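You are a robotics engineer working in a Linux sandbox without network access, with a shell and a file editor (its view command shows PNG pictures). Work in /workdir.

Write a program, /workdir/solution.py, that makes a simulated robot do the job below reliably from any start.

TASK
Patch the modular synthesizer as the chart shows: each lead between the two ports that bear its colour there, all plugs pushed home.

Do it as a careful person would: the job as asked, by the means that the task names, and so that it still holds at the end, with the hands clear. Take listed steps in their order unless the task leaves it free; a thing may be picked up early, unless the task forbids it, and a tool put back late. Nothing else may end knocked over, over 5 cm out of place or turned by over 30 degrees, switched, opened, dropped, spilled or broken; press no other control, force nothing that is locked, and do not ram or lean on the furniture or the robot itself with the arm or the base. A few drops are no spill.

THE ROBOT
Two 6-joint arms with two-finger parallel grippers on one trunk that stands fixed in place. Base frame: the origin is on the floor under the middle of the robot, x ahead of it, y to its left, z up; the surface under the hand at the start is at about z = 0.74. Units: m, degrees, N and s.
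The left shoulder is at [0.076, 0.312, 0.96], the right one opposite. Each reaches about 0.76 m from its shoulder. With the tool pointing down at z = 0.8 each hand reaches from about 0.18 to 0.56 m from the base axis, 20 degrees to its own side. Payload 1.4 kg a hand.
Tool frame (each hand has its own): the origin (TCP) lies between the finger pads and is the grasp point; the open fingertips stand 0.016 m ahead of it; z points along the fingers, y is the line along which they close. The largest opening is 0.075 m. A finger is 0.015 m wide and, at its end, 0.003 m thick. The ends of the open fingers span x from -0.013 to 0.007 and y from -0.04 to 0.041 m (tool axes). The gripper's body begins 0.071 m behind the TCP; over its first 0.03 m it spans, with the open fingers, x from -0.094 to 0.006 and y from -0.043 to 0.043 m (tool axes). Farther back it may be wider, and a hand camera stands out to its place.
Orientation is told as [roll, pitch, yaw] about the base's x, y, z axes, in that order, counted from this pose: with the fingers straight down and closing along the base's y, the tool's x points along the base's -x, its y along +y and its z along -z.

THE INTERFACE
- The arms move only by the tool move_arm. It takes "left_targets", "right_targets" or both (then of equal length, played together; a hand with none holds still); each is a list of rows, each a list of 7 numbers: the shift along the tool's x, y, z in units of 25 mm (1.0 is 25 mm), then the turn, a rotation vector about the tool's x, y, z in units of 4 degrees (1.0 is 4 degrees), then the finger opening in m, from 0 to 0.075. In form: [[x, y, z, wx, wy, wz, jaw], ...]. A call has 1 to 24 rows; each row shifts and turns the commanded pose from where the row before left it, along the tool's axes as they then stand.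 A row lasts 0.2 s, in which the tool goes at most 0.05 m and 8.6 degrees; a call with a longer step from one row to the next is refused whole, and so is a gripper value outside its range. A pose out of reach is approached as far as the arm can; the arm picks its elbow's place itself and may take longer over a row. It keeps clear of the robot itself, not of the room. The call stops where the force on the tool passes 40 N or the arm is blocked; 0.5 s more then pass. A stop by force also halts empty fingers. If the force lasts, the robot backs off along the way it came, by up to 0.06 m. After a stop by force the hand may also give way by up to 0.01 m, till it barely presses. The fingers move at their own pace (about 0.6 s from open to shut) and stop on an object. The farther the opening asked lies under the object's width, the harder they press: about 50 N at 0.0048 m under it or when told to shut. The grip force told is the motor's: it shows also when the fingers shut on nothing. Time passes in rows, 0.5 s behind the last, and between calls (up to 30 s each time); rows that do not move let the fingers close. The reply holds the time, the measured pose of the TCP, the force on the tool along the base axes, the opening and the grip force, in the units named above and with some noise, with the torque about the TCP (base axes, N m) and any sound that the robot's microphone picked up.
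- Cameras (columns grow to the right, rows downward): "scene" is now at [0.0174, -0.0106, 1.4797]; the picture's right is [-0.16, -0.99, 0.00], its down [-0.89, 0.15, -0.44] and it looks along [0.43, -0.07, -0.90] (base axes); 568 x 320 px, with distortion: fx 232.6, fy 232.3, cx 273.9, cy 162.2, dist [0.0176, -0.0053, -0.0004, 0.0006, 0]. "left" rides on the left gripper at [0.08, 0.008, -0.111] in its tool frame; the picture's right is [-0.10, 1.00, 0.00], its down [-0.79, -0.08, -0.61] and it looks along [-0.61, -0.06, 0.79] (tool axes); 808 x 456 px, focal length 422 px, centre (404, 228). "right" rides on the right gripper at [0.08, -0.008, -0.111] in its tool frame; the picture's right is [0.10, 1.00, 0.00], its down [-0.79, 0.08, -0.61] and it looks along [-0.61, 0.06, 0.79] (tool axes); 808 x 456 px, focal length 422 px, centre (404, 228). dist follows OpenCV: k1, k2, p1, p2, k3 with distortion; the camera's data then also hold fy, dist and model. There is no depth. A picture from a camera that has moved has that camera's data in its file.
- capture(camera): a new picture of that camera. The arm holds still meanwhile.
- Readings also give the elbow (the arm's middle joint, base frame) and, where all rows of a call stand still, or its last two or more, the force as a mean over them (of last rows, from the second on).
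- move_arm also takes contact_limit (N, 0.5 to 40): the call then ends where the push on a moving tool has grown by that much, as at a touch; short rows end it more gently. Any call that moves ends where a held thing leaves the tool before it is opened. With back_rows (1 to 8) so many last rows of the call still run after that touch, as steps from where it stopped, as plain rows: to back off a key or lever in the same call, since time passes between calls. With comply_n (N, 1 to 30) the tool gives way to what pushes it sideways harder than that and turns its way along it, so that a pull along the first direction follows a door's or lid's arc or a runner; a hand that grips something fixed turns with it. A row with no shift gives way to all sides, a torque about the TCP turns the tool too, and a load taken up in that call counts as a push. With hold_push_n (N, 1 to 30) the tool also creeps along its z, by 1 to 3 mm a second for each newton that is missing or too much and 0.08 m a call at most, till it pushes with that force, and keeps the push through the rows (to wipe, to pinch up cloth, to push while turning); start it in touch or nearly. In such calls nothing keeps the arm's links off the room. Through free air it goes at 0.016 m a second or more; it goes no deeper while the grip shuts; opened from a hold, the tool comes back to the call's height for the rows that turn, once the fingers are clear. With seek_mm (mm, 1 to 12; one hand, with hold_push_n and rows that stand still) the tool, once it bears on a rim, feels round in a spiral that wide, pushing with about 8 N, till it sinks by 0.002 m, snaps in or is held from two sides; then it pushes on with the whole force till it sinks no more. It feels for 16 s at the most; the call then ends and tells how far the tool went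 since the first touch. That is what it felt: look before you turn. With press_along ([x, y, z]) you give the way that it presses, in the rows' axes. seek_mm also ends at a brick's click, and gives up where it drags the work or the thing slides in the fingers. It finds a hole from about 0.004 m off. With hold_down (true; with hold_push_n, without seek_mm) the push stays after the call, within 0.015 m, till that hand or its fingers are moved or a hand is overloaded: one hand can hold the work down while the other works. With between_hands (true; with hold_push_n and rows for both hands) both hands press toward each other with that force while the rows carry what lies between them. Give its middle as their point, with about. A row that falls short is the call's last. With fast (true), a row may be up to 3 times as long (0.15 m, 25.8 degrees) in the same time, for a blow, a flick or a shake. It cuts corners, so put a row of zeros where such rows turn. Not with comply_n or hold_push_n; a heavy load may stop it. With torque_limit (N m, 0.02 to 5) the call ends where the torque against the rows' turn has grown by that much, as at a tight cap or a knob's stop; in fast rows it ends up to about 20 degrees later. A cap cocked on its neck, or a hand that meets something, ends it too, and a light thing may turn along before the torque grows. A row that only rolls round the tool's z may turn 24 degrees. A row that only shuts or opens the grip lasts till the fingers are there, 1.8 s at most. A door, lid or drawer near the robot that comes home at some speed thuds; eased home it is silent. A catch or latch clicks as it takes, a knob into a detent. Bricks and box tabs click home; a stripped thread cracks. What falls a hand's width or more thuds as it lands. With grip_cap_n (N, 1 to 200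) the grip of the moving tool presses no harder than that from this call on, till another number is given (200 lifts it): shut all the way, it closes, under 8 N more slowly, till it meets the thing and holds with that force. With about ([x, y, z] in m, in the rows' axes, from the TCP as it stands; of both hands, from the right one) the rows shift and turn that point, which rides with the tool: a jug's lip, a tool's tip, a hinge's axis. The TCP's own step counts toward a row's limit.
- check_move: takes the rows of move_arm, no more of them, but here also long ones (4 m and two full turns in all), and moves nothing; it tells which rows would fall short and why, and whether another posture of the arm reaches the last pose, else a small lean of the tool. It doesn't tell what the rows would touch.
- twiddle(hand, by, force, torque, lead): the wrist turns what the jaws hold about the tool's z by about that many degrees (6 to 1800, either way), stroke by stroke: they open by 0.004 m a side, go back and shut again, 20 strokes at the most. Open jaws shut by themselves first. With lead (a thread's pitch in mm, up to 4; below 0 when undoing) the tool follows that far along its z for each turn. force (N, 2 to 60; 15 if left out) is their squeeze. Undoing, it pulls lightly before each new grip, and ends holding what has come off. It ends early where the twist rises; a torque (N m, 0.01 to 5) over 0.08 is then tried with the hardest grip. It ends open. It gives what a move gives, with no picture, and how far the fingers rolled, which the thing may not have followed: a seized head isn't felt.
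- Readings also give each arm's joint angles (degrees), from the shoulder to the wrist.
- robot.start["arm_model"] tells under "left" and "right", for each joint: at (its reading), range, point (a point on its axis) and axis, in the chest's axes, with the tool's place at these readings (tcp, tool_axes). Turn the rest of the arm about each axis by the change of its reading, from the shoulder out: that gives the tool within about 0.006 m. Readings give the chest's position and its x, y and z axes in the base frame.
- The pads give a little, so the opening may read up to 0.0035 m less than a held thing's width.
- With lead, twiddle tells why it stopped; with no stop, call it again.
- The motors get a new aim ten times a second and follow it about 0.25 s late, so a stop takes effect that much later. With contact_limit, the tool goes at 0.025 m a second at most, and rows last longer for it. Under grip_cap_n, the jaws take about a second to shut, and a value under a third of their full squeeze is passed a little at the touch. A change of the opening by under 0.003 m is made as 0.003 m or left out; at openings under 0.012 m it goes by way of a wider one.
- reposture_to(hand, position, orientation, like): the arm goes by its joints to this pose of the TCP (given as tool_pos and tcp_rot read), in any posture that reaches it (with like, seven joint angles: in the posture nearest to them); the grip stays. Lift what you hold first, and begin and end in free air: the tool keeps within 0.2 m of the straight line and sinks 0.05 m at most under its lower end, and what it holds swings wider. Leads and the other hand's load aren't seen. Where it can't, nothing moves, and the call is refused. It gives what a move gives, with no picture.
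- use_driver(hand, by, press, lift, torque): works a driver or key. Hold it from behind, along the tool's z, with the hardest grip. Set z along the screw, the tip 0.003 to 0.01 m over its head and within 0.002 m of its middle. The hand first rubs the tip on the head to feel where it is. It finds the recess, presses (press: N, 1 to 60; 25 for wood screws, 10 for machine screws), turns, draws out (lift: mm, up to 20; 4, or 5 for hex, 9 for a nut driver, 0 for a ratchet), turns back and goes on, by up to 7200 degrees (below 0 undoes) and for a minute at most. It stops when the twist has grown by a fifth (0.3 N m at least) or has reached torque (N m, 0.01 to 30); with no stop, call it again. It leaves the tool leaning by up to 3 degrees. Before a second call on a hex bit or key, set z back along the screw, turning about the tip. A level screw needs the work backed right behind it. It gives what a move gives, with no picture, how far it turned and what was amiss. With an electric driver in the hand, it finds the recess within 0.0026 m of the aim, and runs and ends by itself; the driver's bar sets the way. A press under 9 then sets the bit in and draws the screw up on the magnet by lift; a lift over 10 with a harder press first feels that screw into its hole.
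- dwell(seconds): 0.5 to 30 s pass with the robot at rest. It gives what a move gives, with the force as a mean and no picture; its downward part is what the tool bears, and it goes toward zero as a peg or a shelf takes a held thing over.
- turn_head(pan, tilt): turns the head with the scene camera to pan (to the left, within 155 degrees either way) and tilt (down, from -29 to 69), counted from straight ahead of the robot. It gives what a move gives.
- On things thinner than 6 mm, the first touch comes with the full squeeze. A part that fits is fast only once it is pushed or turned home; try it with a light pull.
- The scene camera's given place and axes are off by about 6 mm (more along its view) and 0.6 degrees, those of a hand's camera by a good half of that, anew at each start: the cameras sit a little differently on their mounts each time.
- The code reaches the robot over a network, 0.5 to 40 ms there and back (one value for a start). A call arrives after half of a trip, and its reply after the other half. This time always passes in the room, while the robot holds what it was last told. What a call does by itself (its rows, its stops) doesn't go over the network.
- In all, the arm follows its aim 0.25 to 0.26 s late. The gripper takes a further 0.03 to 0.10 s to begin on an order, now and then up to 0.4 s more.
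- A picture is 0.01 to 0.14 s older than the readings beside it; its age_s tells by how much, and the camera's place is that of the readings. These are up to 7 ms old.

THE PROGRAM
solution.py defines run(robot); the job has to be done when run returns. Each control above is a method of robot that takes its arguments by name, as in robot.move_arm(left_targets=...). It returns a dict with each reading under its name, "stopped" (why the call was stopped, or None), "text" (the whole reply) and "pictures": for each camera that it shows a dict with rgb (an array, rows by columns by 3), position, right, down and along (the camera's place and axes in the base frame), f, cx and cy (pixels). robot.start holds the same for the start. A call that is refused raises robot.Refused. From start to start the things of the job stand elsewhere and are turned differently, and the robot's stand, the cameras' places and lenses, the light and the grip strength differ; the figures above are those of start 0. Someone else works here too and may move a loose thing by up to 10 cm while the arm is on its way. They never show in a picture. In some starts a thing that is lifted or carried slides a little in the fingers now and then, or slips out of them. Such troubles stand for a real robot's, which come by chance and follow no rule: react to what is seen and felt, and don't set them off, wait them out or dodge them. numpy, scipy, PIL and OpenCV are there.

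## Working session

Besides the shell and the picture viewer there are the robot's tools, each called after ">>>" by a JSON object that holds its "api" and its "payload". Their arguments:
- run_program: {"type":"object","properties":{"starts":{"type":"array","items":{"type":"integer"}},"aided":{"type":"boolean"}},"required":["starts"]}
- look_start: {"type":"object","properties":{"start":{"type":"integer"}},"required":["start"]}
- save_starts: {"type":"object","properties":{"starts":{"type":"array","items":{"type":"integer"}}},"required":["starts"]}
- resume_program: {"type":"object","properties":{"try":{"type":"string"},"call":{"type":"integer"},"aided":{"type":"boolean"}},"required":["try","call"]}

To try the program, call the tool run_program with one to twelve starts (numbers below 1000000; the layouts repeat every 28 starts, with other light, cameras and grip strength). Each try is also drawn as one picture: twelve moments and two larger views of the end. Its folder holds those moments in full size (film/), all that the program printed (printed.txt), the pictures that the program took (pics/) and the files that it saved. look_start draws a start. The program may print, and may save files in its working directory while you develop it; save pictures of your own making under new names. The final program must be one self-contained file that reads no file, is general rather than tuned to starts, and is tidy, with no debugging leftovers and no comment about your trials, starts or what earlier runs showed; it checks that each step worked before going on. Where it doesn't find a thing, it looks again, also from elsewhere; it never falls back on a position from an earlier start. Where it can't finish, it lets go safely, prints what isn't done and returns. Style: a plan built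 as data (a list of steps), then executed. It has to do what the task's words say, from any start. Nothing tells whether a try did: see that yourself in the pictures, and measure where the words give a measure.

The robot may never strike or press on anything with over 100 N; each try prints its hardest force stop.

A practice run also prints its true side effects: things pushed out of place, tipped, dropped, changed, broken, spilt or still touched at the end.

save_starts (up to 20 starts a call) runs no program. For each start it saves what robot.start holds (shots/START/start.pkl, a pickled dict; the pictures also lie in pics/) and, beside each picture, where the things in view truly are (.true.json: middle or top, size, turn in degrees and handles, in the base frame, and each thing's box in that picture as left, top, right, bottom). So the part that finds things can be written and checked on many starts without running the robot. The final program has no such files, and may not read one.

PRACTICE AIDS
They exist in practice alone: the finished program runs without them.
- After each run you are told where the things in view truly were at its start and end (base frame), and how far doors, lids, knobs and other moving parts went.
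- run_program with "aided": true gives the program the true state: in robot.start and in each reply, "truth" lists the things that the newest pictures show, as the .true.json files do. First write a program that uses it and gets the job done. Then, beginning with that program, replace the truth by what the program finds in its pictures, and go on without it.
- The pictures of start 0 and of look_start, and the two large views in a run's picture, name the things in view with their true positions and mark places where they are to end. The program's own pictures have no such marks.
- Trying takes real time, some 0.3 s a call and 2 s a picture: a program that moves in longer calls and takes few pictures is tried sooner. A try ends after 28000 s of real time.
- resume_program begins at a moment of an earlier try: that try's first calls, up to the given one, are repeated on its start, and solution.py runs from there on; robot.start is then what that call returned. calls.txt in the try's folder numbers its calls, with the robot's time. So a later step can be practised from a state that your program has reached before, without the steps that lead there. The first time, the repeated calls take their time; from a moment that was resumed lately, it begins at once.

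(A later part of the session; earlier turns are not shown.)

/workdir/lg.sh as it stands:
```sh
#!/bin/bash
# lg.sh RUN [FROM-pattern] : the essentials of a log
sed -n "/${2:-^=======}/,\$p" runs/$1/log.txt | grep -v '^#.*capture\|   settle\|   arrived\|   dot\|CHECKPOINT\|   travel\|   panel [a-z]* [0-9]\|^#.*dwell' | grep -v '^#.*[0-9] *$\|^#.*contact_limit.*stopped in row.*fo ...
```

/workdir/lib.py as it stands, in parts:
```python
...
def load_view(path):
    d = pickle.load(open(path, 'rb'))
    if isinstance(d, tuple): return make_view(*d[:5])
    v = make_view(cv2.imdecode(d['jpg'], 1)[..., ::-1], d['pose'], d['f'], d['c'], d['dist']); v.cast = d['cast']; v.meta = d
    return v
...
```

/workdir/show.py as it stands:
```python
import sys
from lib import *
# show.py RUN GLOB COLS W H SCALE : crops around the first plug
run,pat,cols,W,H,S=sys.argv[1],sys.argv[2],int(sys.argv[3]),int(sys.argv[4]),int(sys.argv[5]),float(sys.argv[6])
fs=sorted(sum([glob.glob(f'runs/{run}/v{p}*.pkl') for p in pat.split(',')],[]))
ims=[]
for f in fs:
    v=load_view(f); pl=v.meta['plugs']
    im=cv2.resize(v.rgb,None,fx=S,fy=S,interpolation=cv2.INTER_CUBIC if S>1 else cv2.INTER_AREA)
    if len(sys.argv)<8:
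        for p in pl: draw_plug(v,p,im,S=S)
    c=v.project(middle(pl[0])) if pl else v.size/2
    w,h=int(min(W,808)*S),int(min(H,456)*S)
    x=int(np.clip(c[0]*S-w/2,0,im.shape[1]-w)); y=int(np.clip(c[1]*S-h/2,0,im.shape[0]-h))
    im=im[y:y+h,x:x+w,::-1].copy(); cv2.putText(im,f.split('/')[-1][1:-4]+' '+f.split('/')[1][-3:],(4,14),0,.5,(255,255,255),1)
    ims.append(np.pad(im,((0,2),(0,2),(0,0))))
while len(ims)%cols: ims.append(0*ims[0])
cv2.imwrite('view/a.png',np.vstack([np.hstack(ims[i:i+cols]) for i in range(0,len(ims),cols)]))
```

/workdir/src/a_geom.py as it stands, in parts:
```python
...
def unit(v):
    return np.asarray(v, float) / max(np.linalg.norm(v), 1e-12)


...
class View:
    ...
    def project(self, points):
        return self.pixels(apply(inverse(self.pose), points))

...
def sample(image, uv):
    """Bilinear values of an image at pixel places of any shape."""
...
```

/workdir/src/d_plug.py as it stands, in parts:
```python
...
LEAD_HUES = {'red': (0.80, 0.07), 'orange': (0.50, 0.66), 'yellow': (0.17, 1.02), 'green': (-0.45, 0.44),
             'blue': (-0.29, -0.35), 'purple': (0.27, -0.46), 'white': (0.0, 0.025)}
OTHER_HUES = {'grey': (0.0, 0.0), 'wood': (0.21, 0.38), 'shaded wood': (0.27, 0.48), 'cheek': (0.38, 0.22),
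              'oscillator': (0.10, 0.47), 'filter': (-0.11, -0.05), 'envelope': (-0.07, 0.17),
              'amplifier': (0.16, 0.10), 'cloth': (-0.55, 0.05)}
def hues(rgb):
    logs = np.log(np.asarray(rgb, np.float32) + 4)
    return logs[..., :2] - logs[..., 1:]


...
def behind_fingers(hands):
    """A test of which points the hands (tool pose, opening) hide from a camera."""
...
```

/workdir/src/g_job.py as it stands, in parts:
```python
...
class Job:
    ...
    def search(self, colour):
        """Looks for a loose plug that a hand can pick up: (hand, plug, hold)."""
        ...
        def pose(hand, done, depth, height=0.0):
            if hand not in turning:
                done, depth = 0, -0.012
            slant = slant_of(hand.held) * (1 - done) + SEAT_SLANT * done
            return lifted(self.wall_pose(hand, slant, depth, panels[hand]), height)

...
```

```bash
cd /workdir; ./lg.sh 034_start0 | head -90; for s in 5 8 13; do echo; ./lg.sh 034_start$s | head -14; done
```

```text
======= white
   plug white 0.57 [13] [0.5557 0.2046 0.7519] [-0.95 -0.31  0.  ]
   search: no pose in reach is clear
   plug white 0.79 [40] [ 0.3048 -0.2517  0.7522] [-0.02  1.   -0.01]
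   plug white 0.79 [40] [ 0.2662 -0.2519  0.752 ] [-0.03  1.   -0.  ]
   plug white 0.5 [24] [ 0.3055 -0.264   0.7514] [ 0.14 -0.99  0.  ]
   plug white 0.48 [10] [ 0.5819 -0.1778  0.7521] [-0.09  1.   -0.  ]
   plug white 0.46 [20] [ 0.5876 -0.2051  0.7522] [ 0.21 -0.98 -0.  ]
   plug white 0.9 [40] [ 0.3056 -0.2535  0.7535] [-0.02  1.   -0.01]
   plug white 0.83 [35] [ 0.267  -0.2542  0.7527] [-0.02  1.   -0.01]
   plug white 0.88 [27] [ 0.2667 -0.2552  0.751 ] [-0.01  1.    0.  ]
   plug white 0.81 [30] [ 0.306 -0.255  0.752] [-0.01  1.   -0.01]
   plug white 0.76 [15] [ 0.2676 -0.2676  0.7509] [ 0.17 -0.98  0.  ]
   hanging 0.42 [40, 13] [ 0.014 -0.009 -0.009] [-0.01  0.07 -1.  ] 
   hanging [17] [ 14.5  -8.2 -10.5] [ 0.01  0.05 -1.  ] [-15.4   0.   30.5] 
   hanging [1] [  5.2 -13.  -17.7] [ 0.21  0.15 -0.97] [  8.1 -13.5   8.1] 
   hanging [4] [ -3.8 -18.8 -21.6] [ 0.21  0.16 -0.96] [  3.5 -12.3   4.2] 
TROUBLE white the fingers did not close on the plug
   hanging 0.28 [10, 17] [ 0.031 -0.013 -0.016] [ 0.21 -0.09 -0.97] 
   hanging [9] [ 35.4 -10.5  -9.9] [ 0.28 -0.04 -0.96] [-18.7   5.2  30.2] 
   hanging [1] [ 27.3 -14.6  -4.5] [ 0.31 -0.02 -0.95] [-6.9 -7.4 -0.3] 
   hanging [6] [ 24.8 -15.3 -14.1] [ 0.11 -0.12 -0.99] [ 9.6 -1.1  2.5] 
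   hold left [10.1 -0.7 19.7] 57.1 [16.  -1.2] [0, 1] tilt 44.8 
   hold right [ 6.5  0.3 19.4] 52.5 [12.8 -0.6] [1, 6] tilt 40.4 
   short [ 5.9 -1.3]
   short [ 0.6 -1.5]
   hold left [ 0.9 -0.5 26.3] 20.4 [15.1  0.4] [0, 2] tilt 8.4 
   hold right [-0.7  0.  25.8] 24.1 [13.9  2.7] [9, 1] tilt 12.4 
   hold left [ 1.2 -0.3 25.2] 21.3 [14.2 -0.1] [0, 0] tilt 0.7 
   hold right [-0.1  0.2 25.4] 24.8 [13.8  2.1] [5, 3] tilt 7.0 
   tip - port [-2.3  0.3 11.1] [-0.01  0.01 -1.  ]
   nose 11.0 [-0.3  1.6 -3. ]
   nose 8.4 False
   nose 7.8 False
   nose 8.4 False
   nose 8.3 False
   nose 8.2 False
   nose 7.7 False
#100 t=134.6 PUSH L 8 [0.3094, -0.0562, 0.8274] F[-0.4, 0.5, 19.1] w0.0097/50.2  ["left hand out of reach, approached as far as the arm can: row 1 (row 1: the arm would meet the robot's body
   nose 7.6 False
#101 t=135.8 PUSH L 8 [0.3097, -0.0562, 0.8272] F[-2.0, 2.2, 19.9] w0.0097/50.6  ["left hand out of reach, approached as far as the arm can: row 3 (row 3: the arm would meet the robot's body
   nose 7.4 False
   hold left [ 2.1 -0.3 23.9] 23.0 [13.3 -1. ] [0, 0] tilt 2.5 
   hold right [ 0.3 -0.  23.1] 25.7 [11.9  0.9] [0, 0] tilt 7.9 
   tip - port [-2.4  2.4 -2.4] [-0.04  0.02 -1.  ]
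   nose 4.5 [ 3.1 -0.7 -9.5]
   nose -1.6 False
   nose -1.9 False
#113 t=152.1 PUSH L 8 [0.3073, -0.055, 0.8158] F[-3.6, 4.3, 23.6] w0.0099/49.9  ['heard: snap']
   nose -5.5 True
#115 t=153.5  L 1 [0.3084, -0.055, 0.8167] F[0.8, -1.4, 3.9] w0.0198/0.1 stopped in row 1 (left hand): the force on the tool passed its limit at 40 N (the readings are from after the  ['stop
#116 t=154.7  L 3 [0.2652, -0.0234, 0.8723] F[1.8, -2.8, -0.9] w0.0198/0.1  ['stops so far: 1, the hardest at 40 N']
#117 t=156.2  L 5 [0.346, -0.0003, 0.8831] F[-0.2, 0.1, 1.8] w0.0198/0.1 R 5 [0.3348, -0.1381, 0.8349] F[-0.3, -0.3, 0.9] w0.0096/50.2  ['stops so far: 1, the hardest at 40 N']
   hold right [-0.5  0.3 25.2] 24.8 [13.4  2.3] [17, 0] tilt 0.7 
   tip - port [-1.5  2.6 10.9] [ 0.01  0.   -1.  ]
#120 t=157.7  R 1 [0.3371, -0.1412, 0.8292] F[-1.0, -0.4, 1.6] w0.0096/49.7  ['stops so far: 1, the hardest at 40 N']
   nose 5.5 [ 0.6 -1.3 -8.5]
#122 t=162.1 PUSH R 8 [0.3368, -0.1413, 0.8086] F[-6.5, -3.3, 20.2] w0.0096/49.7  ['heard: snap', 'stops so far: 1, the hardest at 40 N']
   nose -1.3 True
#123 t=162.9  R 1 [0.337, -0.1412, 0.8092] F[-3.8, -2.4, 10.2] w0.0096/49.9  ['stops so far: 1, the hardest at 40 N']
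#124 t=164.6  R 1 [0.337, -0.1408, 0.8099] F[0.8, -0.1, -0.4] w0.0196/0.2  ['stops so far: 1, the hardest at 40 N']
#125 t=165.8  R 3 [0.2958, -0.1693, 0.8679] F[2.3, 1.1, -0.5] w0.0196/0.0  ['stops so far: 1, the hardest at 40 N']
#126 t=169.2  L 14 [0.2825, 0.4061, 0.997] F[3.6, 1.0, 1.7] w0.0198/0.1 R 14 [0.2766, -0.3997, 0.9934] F[-0.5, 0.6, -2.0] w0.0196/0.1  ['stops so far: 1, the hardest at 40 N']
======= yellow
#128 t=172.3  L 13 [0.282, 0.4063, 0.9967] F[0.6, 0.2, 0.7] w0.0198/0.1 R 13 [0.3537, -0.3303, 0.9538] F[-2.3, 1.8, -1.1] w0.0/38.6  ['stops so far: 1, the hardest at 40 N']
   plug yellow 0.92 [40] [ 0.374  -0.2533  0.7514] [-0.03  1.    0.  ]
   plug yellow 0.92 [42] [ 0.3355 -0.2541  0.7513] [-0.03  1.    0.  ]
   plug yellow 0.72 [13] [ 0.3357 -0.2657  0.7516] [ 0.01 -1.    0.  ]
#130 t=174.2  L 5 [0.282, 0.4063, 0.9967] F[0.2, -0.7, 1.0] w0.0198/0.1 R 5 [0.3423, -0.2636, 0.8337] F[-0.8, 0.0, 0.9] w0.0279/0.0  ['stops so far: 1, the hardest at 40 N']
   plug yellow 0.93 [40] [ 0.3369 -0.2546  0.7521] [-0.03  1.   -0.  ]
   plug yellow 0.53 [17] [ 0.3746 -0.2416  0.7517] [-0.16  0.99  0.  ]
#132 t=175.4  L 2 [0.282, 0.4063, 0.9967] F[0.5, -0.2, -0.6] w0.0198/0.0 R 2 [0.3427, -0.2638, 0.7819] F[0.3, 0.2, 1.3] w0.0279/0.0  ['stops so far: 1, the hardest at 40 N']
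   plug yellow 0.94 [40] [ 0.3368 -0.2549  0.7538] [-0.02  1.   -0.01]
   plug yellow 0.78 [22] [ 0.3755 -0.2488  0.7516] [-0.04  1.   -0.  ]
   plug yellow 0.69 [12] [ 0.3371 -0.2675  0.7529] [ 0.01 -1.   -0.  ]
#134 t=176.4  R 1 [0.3418, -0.2641, 0.7754] F[-0.1, 0.0, 1.2] w0.0279/0.1  ['stops so far: 1, the hardest at 40 N']
#135 t=177.1  R 1 [0.3421, -0.2638, 0.777] F[2.2, -1.2, -1.6] w0.0279/0.1  ['stops so far: 1, the hardest at 40 N']
#136 t=177.8  R 1 [0.3422, -0.2634, 0.7779] F[0.5, -0.4, -1.2] w0.0279/0.1  ['stops so far: 1, the hardest at 40 N']
#138 t=180.8 {'grip_cap_n': 200} R 1 [0.3432, -0.2624, 0.7716] F[0.4, -0.8, 1.1] w0.0097/50.1  ['stops so far: 1, the hardest at 40 N']
#139 t=182.5  R 6 [0.3456, -0.2632, 0.948] F[0.1, 0.7, -1.9] w0.0097/50.1  ['stops so far: 1, the hardest at 40 N']
#140 t=183.2  L 1 [0.2818, 0.4066, 0.9967] F[0.3, -0.2, -0.6] w0.0198/0.0  ['stops so far: 1, the hardest at 40 N']
#141 t=186.6  R 14 [0.3547, -0.1484, 1.2201] F[-1.4, -1.2, -3.2] w0.0096/50.3  ['stops so far: 1, the hardest at 40 N']
#142 t=190.7  L 18 [0.3355, -0.1276, 1.0065] F[-2.8, 3.4, -2.9] w0.0398/0.2  ['stops so far: 1, the hardest at 40 N']
#145 t=194.2  L 7 [0.2772, -0.1632, 1.0072] F[-1.0, 3.3, -1.5] w0.0398/0.0  ['stops so far: 1, the hardest at 40 N']
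   hanging 0.82 [29, 36] [ 0.025 -0.014 -0.009] [ 0.08 -0.01 -1.  ] true d [ 4.1 -5.7 -2.8] tilt 3
#148 t=198.2  L 7 [0.3468, -0.1847, 0.9558] F[-0.2, 2.6, 0.8] w0.0398/0.1  ['stops so far: 1, the hardest at 40 N']
   hanging [27] [ 29.1 -18.6 -10.7] [ 0.06  0.01 -1.  ] [-22.6  -2.   36.8] true d [-0.6 -1.1 -1.3] tilt 3
#150 t=199.6  L 3 [0.3667, -0.219, 0.9555] F[-2.6, 5.6, 0.1] w0.0398/0.0  ['stops so far: 1, the hardest at 40 N']
   hanging [32] [ 30.1 -20.8 -11.2] [ 0.01  0.1  -0.99] [-5.6 -2.5  5.4] true d [-1.2  0.2 -0.7] tilt 3
#152 t=200.5  L 1 [0.3709, -0.2267, 0.9553] F[-3.4, 5.4, -0.9] w0.0398/0.1  ['stops so far: 1, the hardest at 40 N']

======= white
   search: no pose in reach is clear
   plug white 0.88 [40] [ 0.3217 -0.3315  0.7513] [-0.03  1.    0.  ]
   plug white 0.83 [40] [ 0.283  -0.3328  0.7504] [-0.04  1.    0.  ]
   plug white 0.75 [18] [ 0.2842 -0.3436  0.7513] [ 0.16 -0.99  0.  ]
   plug white 0.9 [32] [ 0.3223 -0.3311  0.7491] [-0.05  1.   -0.  ]
   plug white 0.76 [31] [ 0.2829 -0.3327  0.7488] [-0.04  1.   -0.  ]
   plug white 0.76 [15] [ 0.2802 -0.3332  0.748 ] [ 0.02  1.   -0.  ]
   plug white 0.64 [15] [ 0.3223 -0.3317  0.7501] [-0.07  1.   -0.  ]
   plug white 0.56 [14] [ 0.3195 -0.3322  0.7527] [-0.15 -0.99  0.  ]
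TROUBLE white the white plug is no longer there
   plug white 0.64 [11] [ 0.3218 -0.3433  0.7515] [ 0.05 -1.    0.  ]
   plug white 0.62 [19] [ 0.3211 -0.3319  0.7511] [-0.03  1.    0.  ]
   plug white 0.61 [19] [ 0.2816 -0.3449  0.7515] [-0.03 -1.   -0.  ]

======= white
   plug white 0.51 [13] [0.6015 0.1434 0.7519] [-0.97 -0.24  0.  ]
   search: no pose in reach is clear
   plug white 0.92 [40] [ 0.3321 -0.3188  0.7522] [-0.04  1.   -0.  ]
   plug white 0.87 [40] [ 0.2936 -0.3197  0.7521] [-0.05  1.   -0.  ]
   plug white 0.9 [39] [ 0.3327 -0.3194  0.7505] [-0.05  1.    0.  ]
   plug white 0.84 [31] [ 0.2936 -0.3209  0.7503] [-0.04  1.   -0.01]
   plug white 0.72 [16] [ 0.3341 -0.3316  0.7508] [ 0.17 -0.99 -0.  ]
   plug white 0.78 [26] [ 0.2926 -0.3216  0.7494] [-0.04  1.   -0.01]
   plug white 0.73 [12] [ 0.2902 -0.3335  0.7516] [-0.19 -0.98  0.  ]
   plug white 0.62 [18] [ 0.3327 -0.3202  0.7503] [-0.06  1.   -0.  ]
TROUBLE white the white plug is no longer there
   plug white 0.86 [40] [ 0.3316 -0.3188  0.7522] [-0.05  1.   -0.  ]
   plug white 0.85 [40] [ 0.2931 -0.32    0.752 ] [-0.05  1.   -0.  ]

======= white
   search: no pose in reach is clear
   plug white 0.93 [40] [ 0.2849 -0.3251  0.752 ] [0.12 0.99 0.  ]
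   plug white 0.92 [40] [ 0.323  -0.3301  0.7519] [ 0.12  0.99 -0.  ]
   plug white 0.68 [14] [ 0.2834 -0.3372  0.7517] [-0.12 -0.99 -0.  ]
   plug white 0.6 [24] [ 0.3211 -0.3414  0.7518] [-0.24 -0.97 -0.  ]
   plug white 0.49 [17] [ 0.5712 -0.2418  0.7519] [-0.99 -0.12  0.  ]
   plug white 0.47 [11] [ 0.6005 -0.2349  0.752 ] [ 0.94  0.34 -0.  ]
   plug white 0.9 [40] [ 0.2856 -0.3259  0.751 ] [ 0.13  0.99 -0.  ]
   plug white 0.89 [40] [ 0.3241 -0.3307  0.7522] [ 0.12  0.99 -0.01]
   plug white 0.59 [13] [ 0.3228 -0.3421  0.7514] [-0.11 -0.99 -0.  ]
   plug white 0.78 [23] [ 0.2838 -0.3272  0.7479] [ 0.12  0.99 -0.  ]
   plug white 0.58 [14] [ 0.3208 -0.3321  0.7504] [ 0.22  0.98 -0.  ]
   plug white 0.5 [9] [ 0.3206 -0.3316  0.7524] [-0.27 -0.96  0.  ]
```

```bash
cd /workdir && python3 show.py 034_start0 '00[4-6]*hang_white' 4 500 456 0.85 && cp view/a.png view/b.png && python3 show.py 034_start0 '00[7-9]*_white_,01*_white_' 6 260 260 1.1 raw; ./lg.sh 034_start0 | tail -32 | cut -c1-170
```

```text
   hanging [33] [ 35.9 -29.9 -10.2] [-0.03  0.13 -0.99] [-9.8 -1.5  7.1] true d [ 0.6 -1.4 -0.6] tilt 5
#154 t=201.7  L 2 [0.3749, -0.2366, 0.9592] F[-3.2, 5.2, -1.6] w0.0398/0.0  ['stops so far: 1, the hardest at 40 N']
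#155 t=202.6 {'grip_cap_n': 200} L 1 [0.3754, -0.2371, 0.9597] F[-2.1, 4.8, 0.0] w0.0/39.0  ['stops so far: 1, the hardest at 40 N']
#156 t=203.5  L 1 [0.3751, -0.2361, 0.9571] F[1.1, -0.9, -0.2] w0.0279/0.1  ['stops so far: 1, the hardest at 40 N']
TROUBLE yellow the fingers did not close on the plug
#157 t=204.3 {'grip_cap_n': 200} L 1 [0.3751, -0.2361, 0.9571] F[0.1, -1.3, 0.9] w0.0279/0.0  ['stops so far: 1, the hardest at 40 N']
#158 t=205.0 {'grip_cap_n': 200} R 1 [0.3546, -0.148, 1.2208] F[-0.5, -0.5, -0.7] w0.0096/49.7  ['stops so far: 1, the hardest at 40 N']
#159 t=205.7  L 1 [0.3751, -0.2361, 0.9571] F[0.4, -0.4, -0.9] w0.0279/0.1 R 1 [0.3546, -0.148, 1.2208] F[-0.4, -0.1, -1.4] w0.0096/50.2  ['stops so far: 1, the hardest a
#160 t=207.4  L 4 [0.3344, -0.1322, 1.0105] F[1.8, -3.8, 0.2] w0.04/0.1  ['stops so far: 1, the hardest at 40 N']
#163 t=210.9  L 7 [0.2754, -0.1655, 1.0123] F[1.9, -1.6, 0.4] w0.04/0.0  ['stops so far: 1, the hardest at 40 N']
   hanging 0.84 [16, 39] [ 0.026 -0.018 -0.009] [ 0.08 -0.04 -1.  ] true d [ 2.7 -5.3 -3.6] tilt 3
#166 t=214.9  L 7 [0.3462, -0.1916, 0.9616] F[0.5, -1.4, 1.2] w0.04/0.1  ['stops so far: 1, the hardest at 40 N']
   hanging [27] [ 30.2 -24.6 -11.5] [ 0.05  0.03 -1.  ] [-16.3  -0.1  39.6] true d [-1.7  1.7 -1.2] tilt 3
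#168 t=216.3  L 3 [0.366, -0.228, 0.9599] F[-3.0, 5.8, -0.8] w0.04/0.0  ['stops so far: 1, the hardest at 40 N']
   hanging [35] [ 31.  -28.7 -12.6] [-0.01  0.12 -0.99] [-1.6 -0.6  7.7] true d [1.8 1.8 0. ] tilt 3
#170 t=217.3  L 1 [0.3706, -0.2372, 0.9593] F[-3.1, 5.2, -2.1] w0.04/0.0  ['stops so far: 1, the hardest at 40 N']
   hanging [24] [ 37.  -34.3  -6.6] [-0.04  0.1  -0.99] [-7.1  3.1  2.6] true d [ 5.5 -7.7 -2. ] tilt 5
   DEV_FIX used
#172 t=218.5  L 2 [0.3813, -0.2501, 0.9625] F[-4.5, 5.4, -1.6] w0.04/0.1  ['stops so far: 1, the hardest at 40 N']
#173 t=219.4 {'grip_cap_n': 200} L 1 [0.3809, -0.2504, 0.9629] F[-3.2, 4.7, -0.3] w0.0/38.6  ['stops so far: 1, the hardest at 40 N']
#174 t=220.3  L 1 [0.3816, -0.2501, 0.9617] F[-2.9, 4.4, -0.9] w0.0279/0.1  ['stops so far: 1, the hardest at 40 N']
TROUBLE yellow the fingers did not close on the plug
#175 t=221.1 {'grip_cap_n': 200} L 1 [0.3816, -0.2502, 0.9618] F[-2.4, 3.8, -0.4] w0.0279/0.1  ['stops so far: 1, the hardest at 40 N']
#176 t=221.8 {'grip_cap_n': 200} R 1 [0.3546, -0.1481, 1.2208] F[-0.4, -0.6, -1.2] w0.0096/49.8  ['stops so far: 1, the hardest at 40 N']
#177 t=222.5  L 1 [0.3817, -0.2502, 0.9618] F[-2.1, 4.2, 0.1] w0.0279/0.0 R 1 [0.3552, -0.1492, 1.2206] F[0.0, -0.3, 0.0] w0.0096/49.7  ['stops so far: 1, the hardest at 
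#178 t=223.7  L 4 [0.374, -0.2213, 0.9731] F[2.4, -3.7, 0.6] w0.04/0.1  ['left hand out of reach, approached as far as the arm can: row 2 (row 2: the arm would meet the o
TROUBLE yellow a move was stopped or fell short
#179 t=224.4 {'grip_cap_n': 200} L 1 [0.374, -0.2212, 0.9731] F[2.1, -4.3, 0.9] w0.04/0.0  ['stops so far: 1, the hardest at 40 N']
#180 t=225.1 {'grip_cap_n': 200} R 1 [0.3552, -0.1491, 1.2205] F[-0.4, 0.5, -0.5] w0.0097/49.6  ['stops so far: 1, the hardest at 40 N']
#181 t=225.9  L 1 [0.374, -0.2212, 0.9731] F[2.4, -4.2, 0.3] w0.04/0.2 R 1 [0.3552, -0.1491, 1.2205] F[-0.5, 0.5, 0.1] w0.0097/49.8  ['stops so far: 1, the hardest at 40 
#182 t=227.0  L 4 [0.374, -0.2211, 0.9731] F[2.4, -3.3, 0.1] w0.04/0.0  ['left hand out of reach, approached as far as the arm can: row 1 (row 1: the arm would meet the o
TROUBLE yellow a move was stopped or fell short
```

View /workdir/view/b.png

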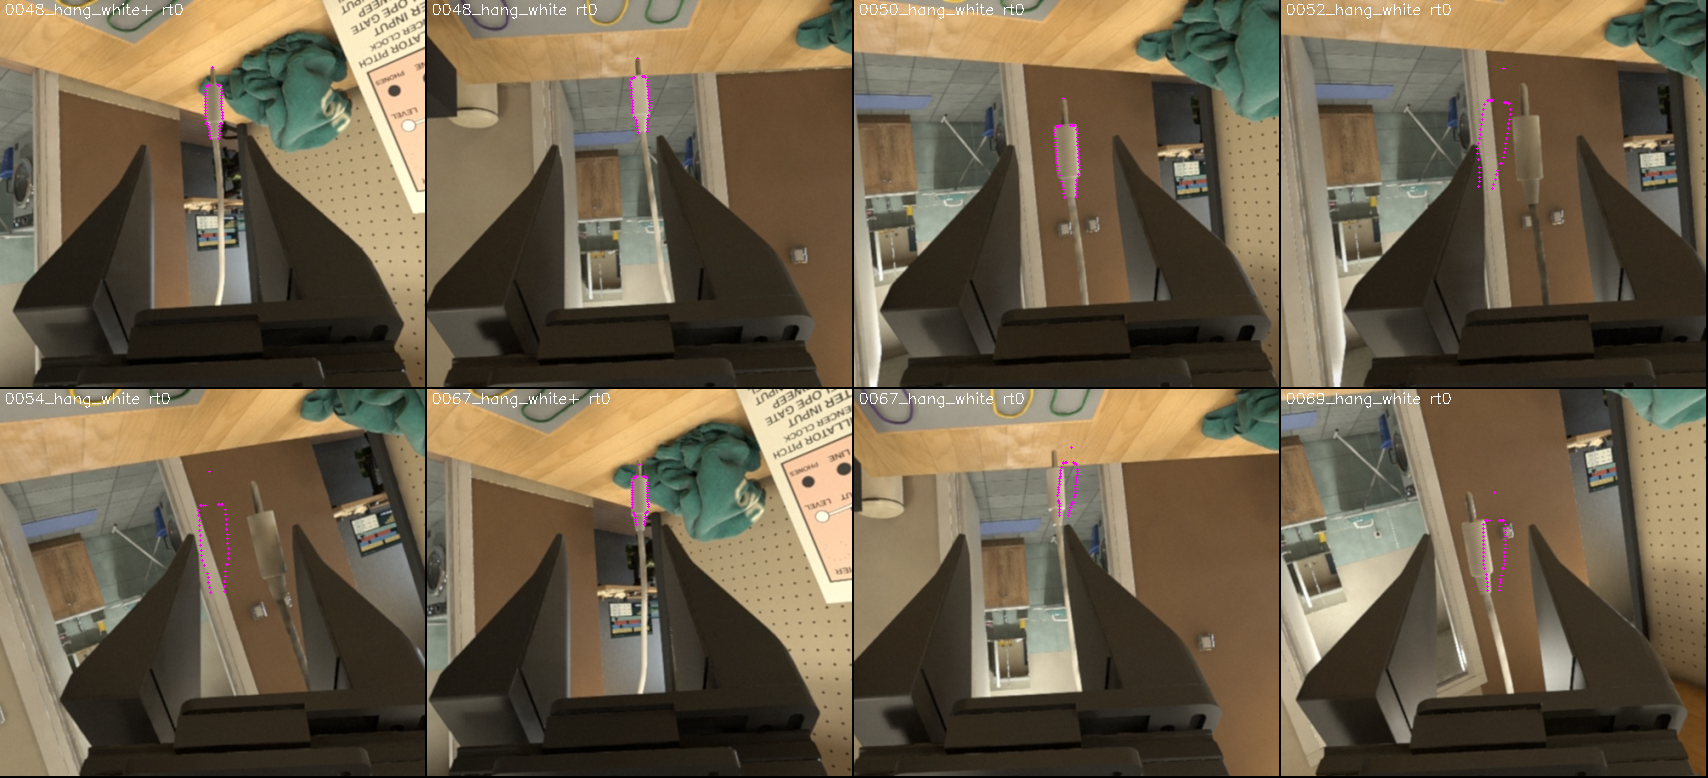

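View /workdir/view/a.png

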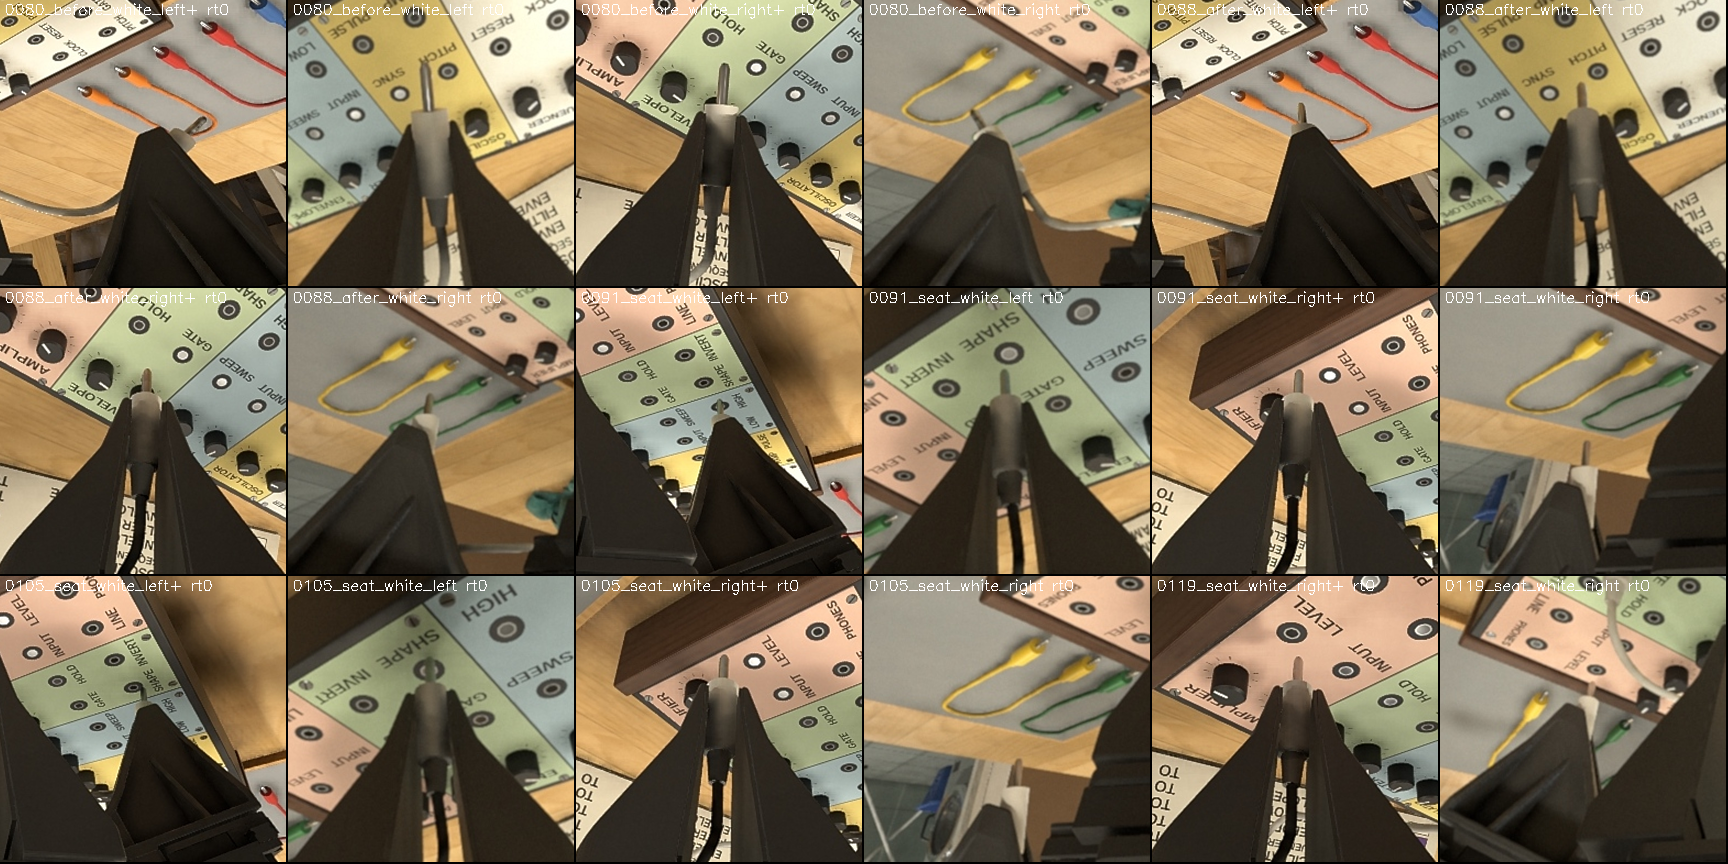

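```bash
cd /workdir && cat > t6.py <<'E'
from lib import *
import re
cols={'red':(0,0,255),'orange':(0,128,255),'yellow':(0,200,200),'white':(0,0,0),'green':(0,160,0),'blue':(255,0,0),'purple':(160,0,160)}
ims={k:np.full((560,560,3),255,np.uint8) for k in ('loose','hang','hold')}
def px(h): return tuple(np.round([200+h[0]*200,400-h[1]*200]).astype(int).tolist())
for f in sorted(glob.glob('runs/03[3-9]*/v*.pkl')):
    m=re.search(r'v\d+_(\w+?)_(red|orange|yellow|white|green|blue|purple)',f)
    if not m: continue
    kind,c=m.groups(); kind=kind if kind in ims else 'hold'
    v=load_view(f)
    hid=behind_fingers(v.meta['tools'])
    rgb=cv2.GaussianBlur(v.rgb.astype(np.float32),(0,0),.7)
    for p in v.meta['plugs']:
        ac=unit(np.cross(p[1],p[0]-v.pose[:3,3]))
        pts=np.array([p[0]+s*p[1]+k*0.0055*ac for s in (-.004,-.012,-.02) for k in (-.55,0,.55)])
        ok=~hid(v,pts) if kind=='hold' else np.ones(len(pts),bool)
        for h in (hues(sample(rgb,v.project(pts)))-v.cast)[ok]: cv2.circle(ims[kind],px(h),1,cols[c],-1)
for k,im in ims.items():
    for n,h in {**LEAD_HUES,**OTHER_HUES}.items(): cv2.circle(im,px(h),5,(0,160,0),1); cv2.putText(im,n[:4],px(h),0,.4,(0,120,0))
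    for g in np.arange(-1,2,.5):
        cv2.line(im,px((g,-2)),px((g,3)),(220,220,220)); cv2.line(im,px((-2,g)),px((3,g)),(220,220,220))
    cv2.putText(im,k,(5,20),0,.6,(0,0,0))
cv2.imwrite('view/a.png',np.hstack(list(ims.values())))
E
python3 t6.py
```

```text
(no output)
```

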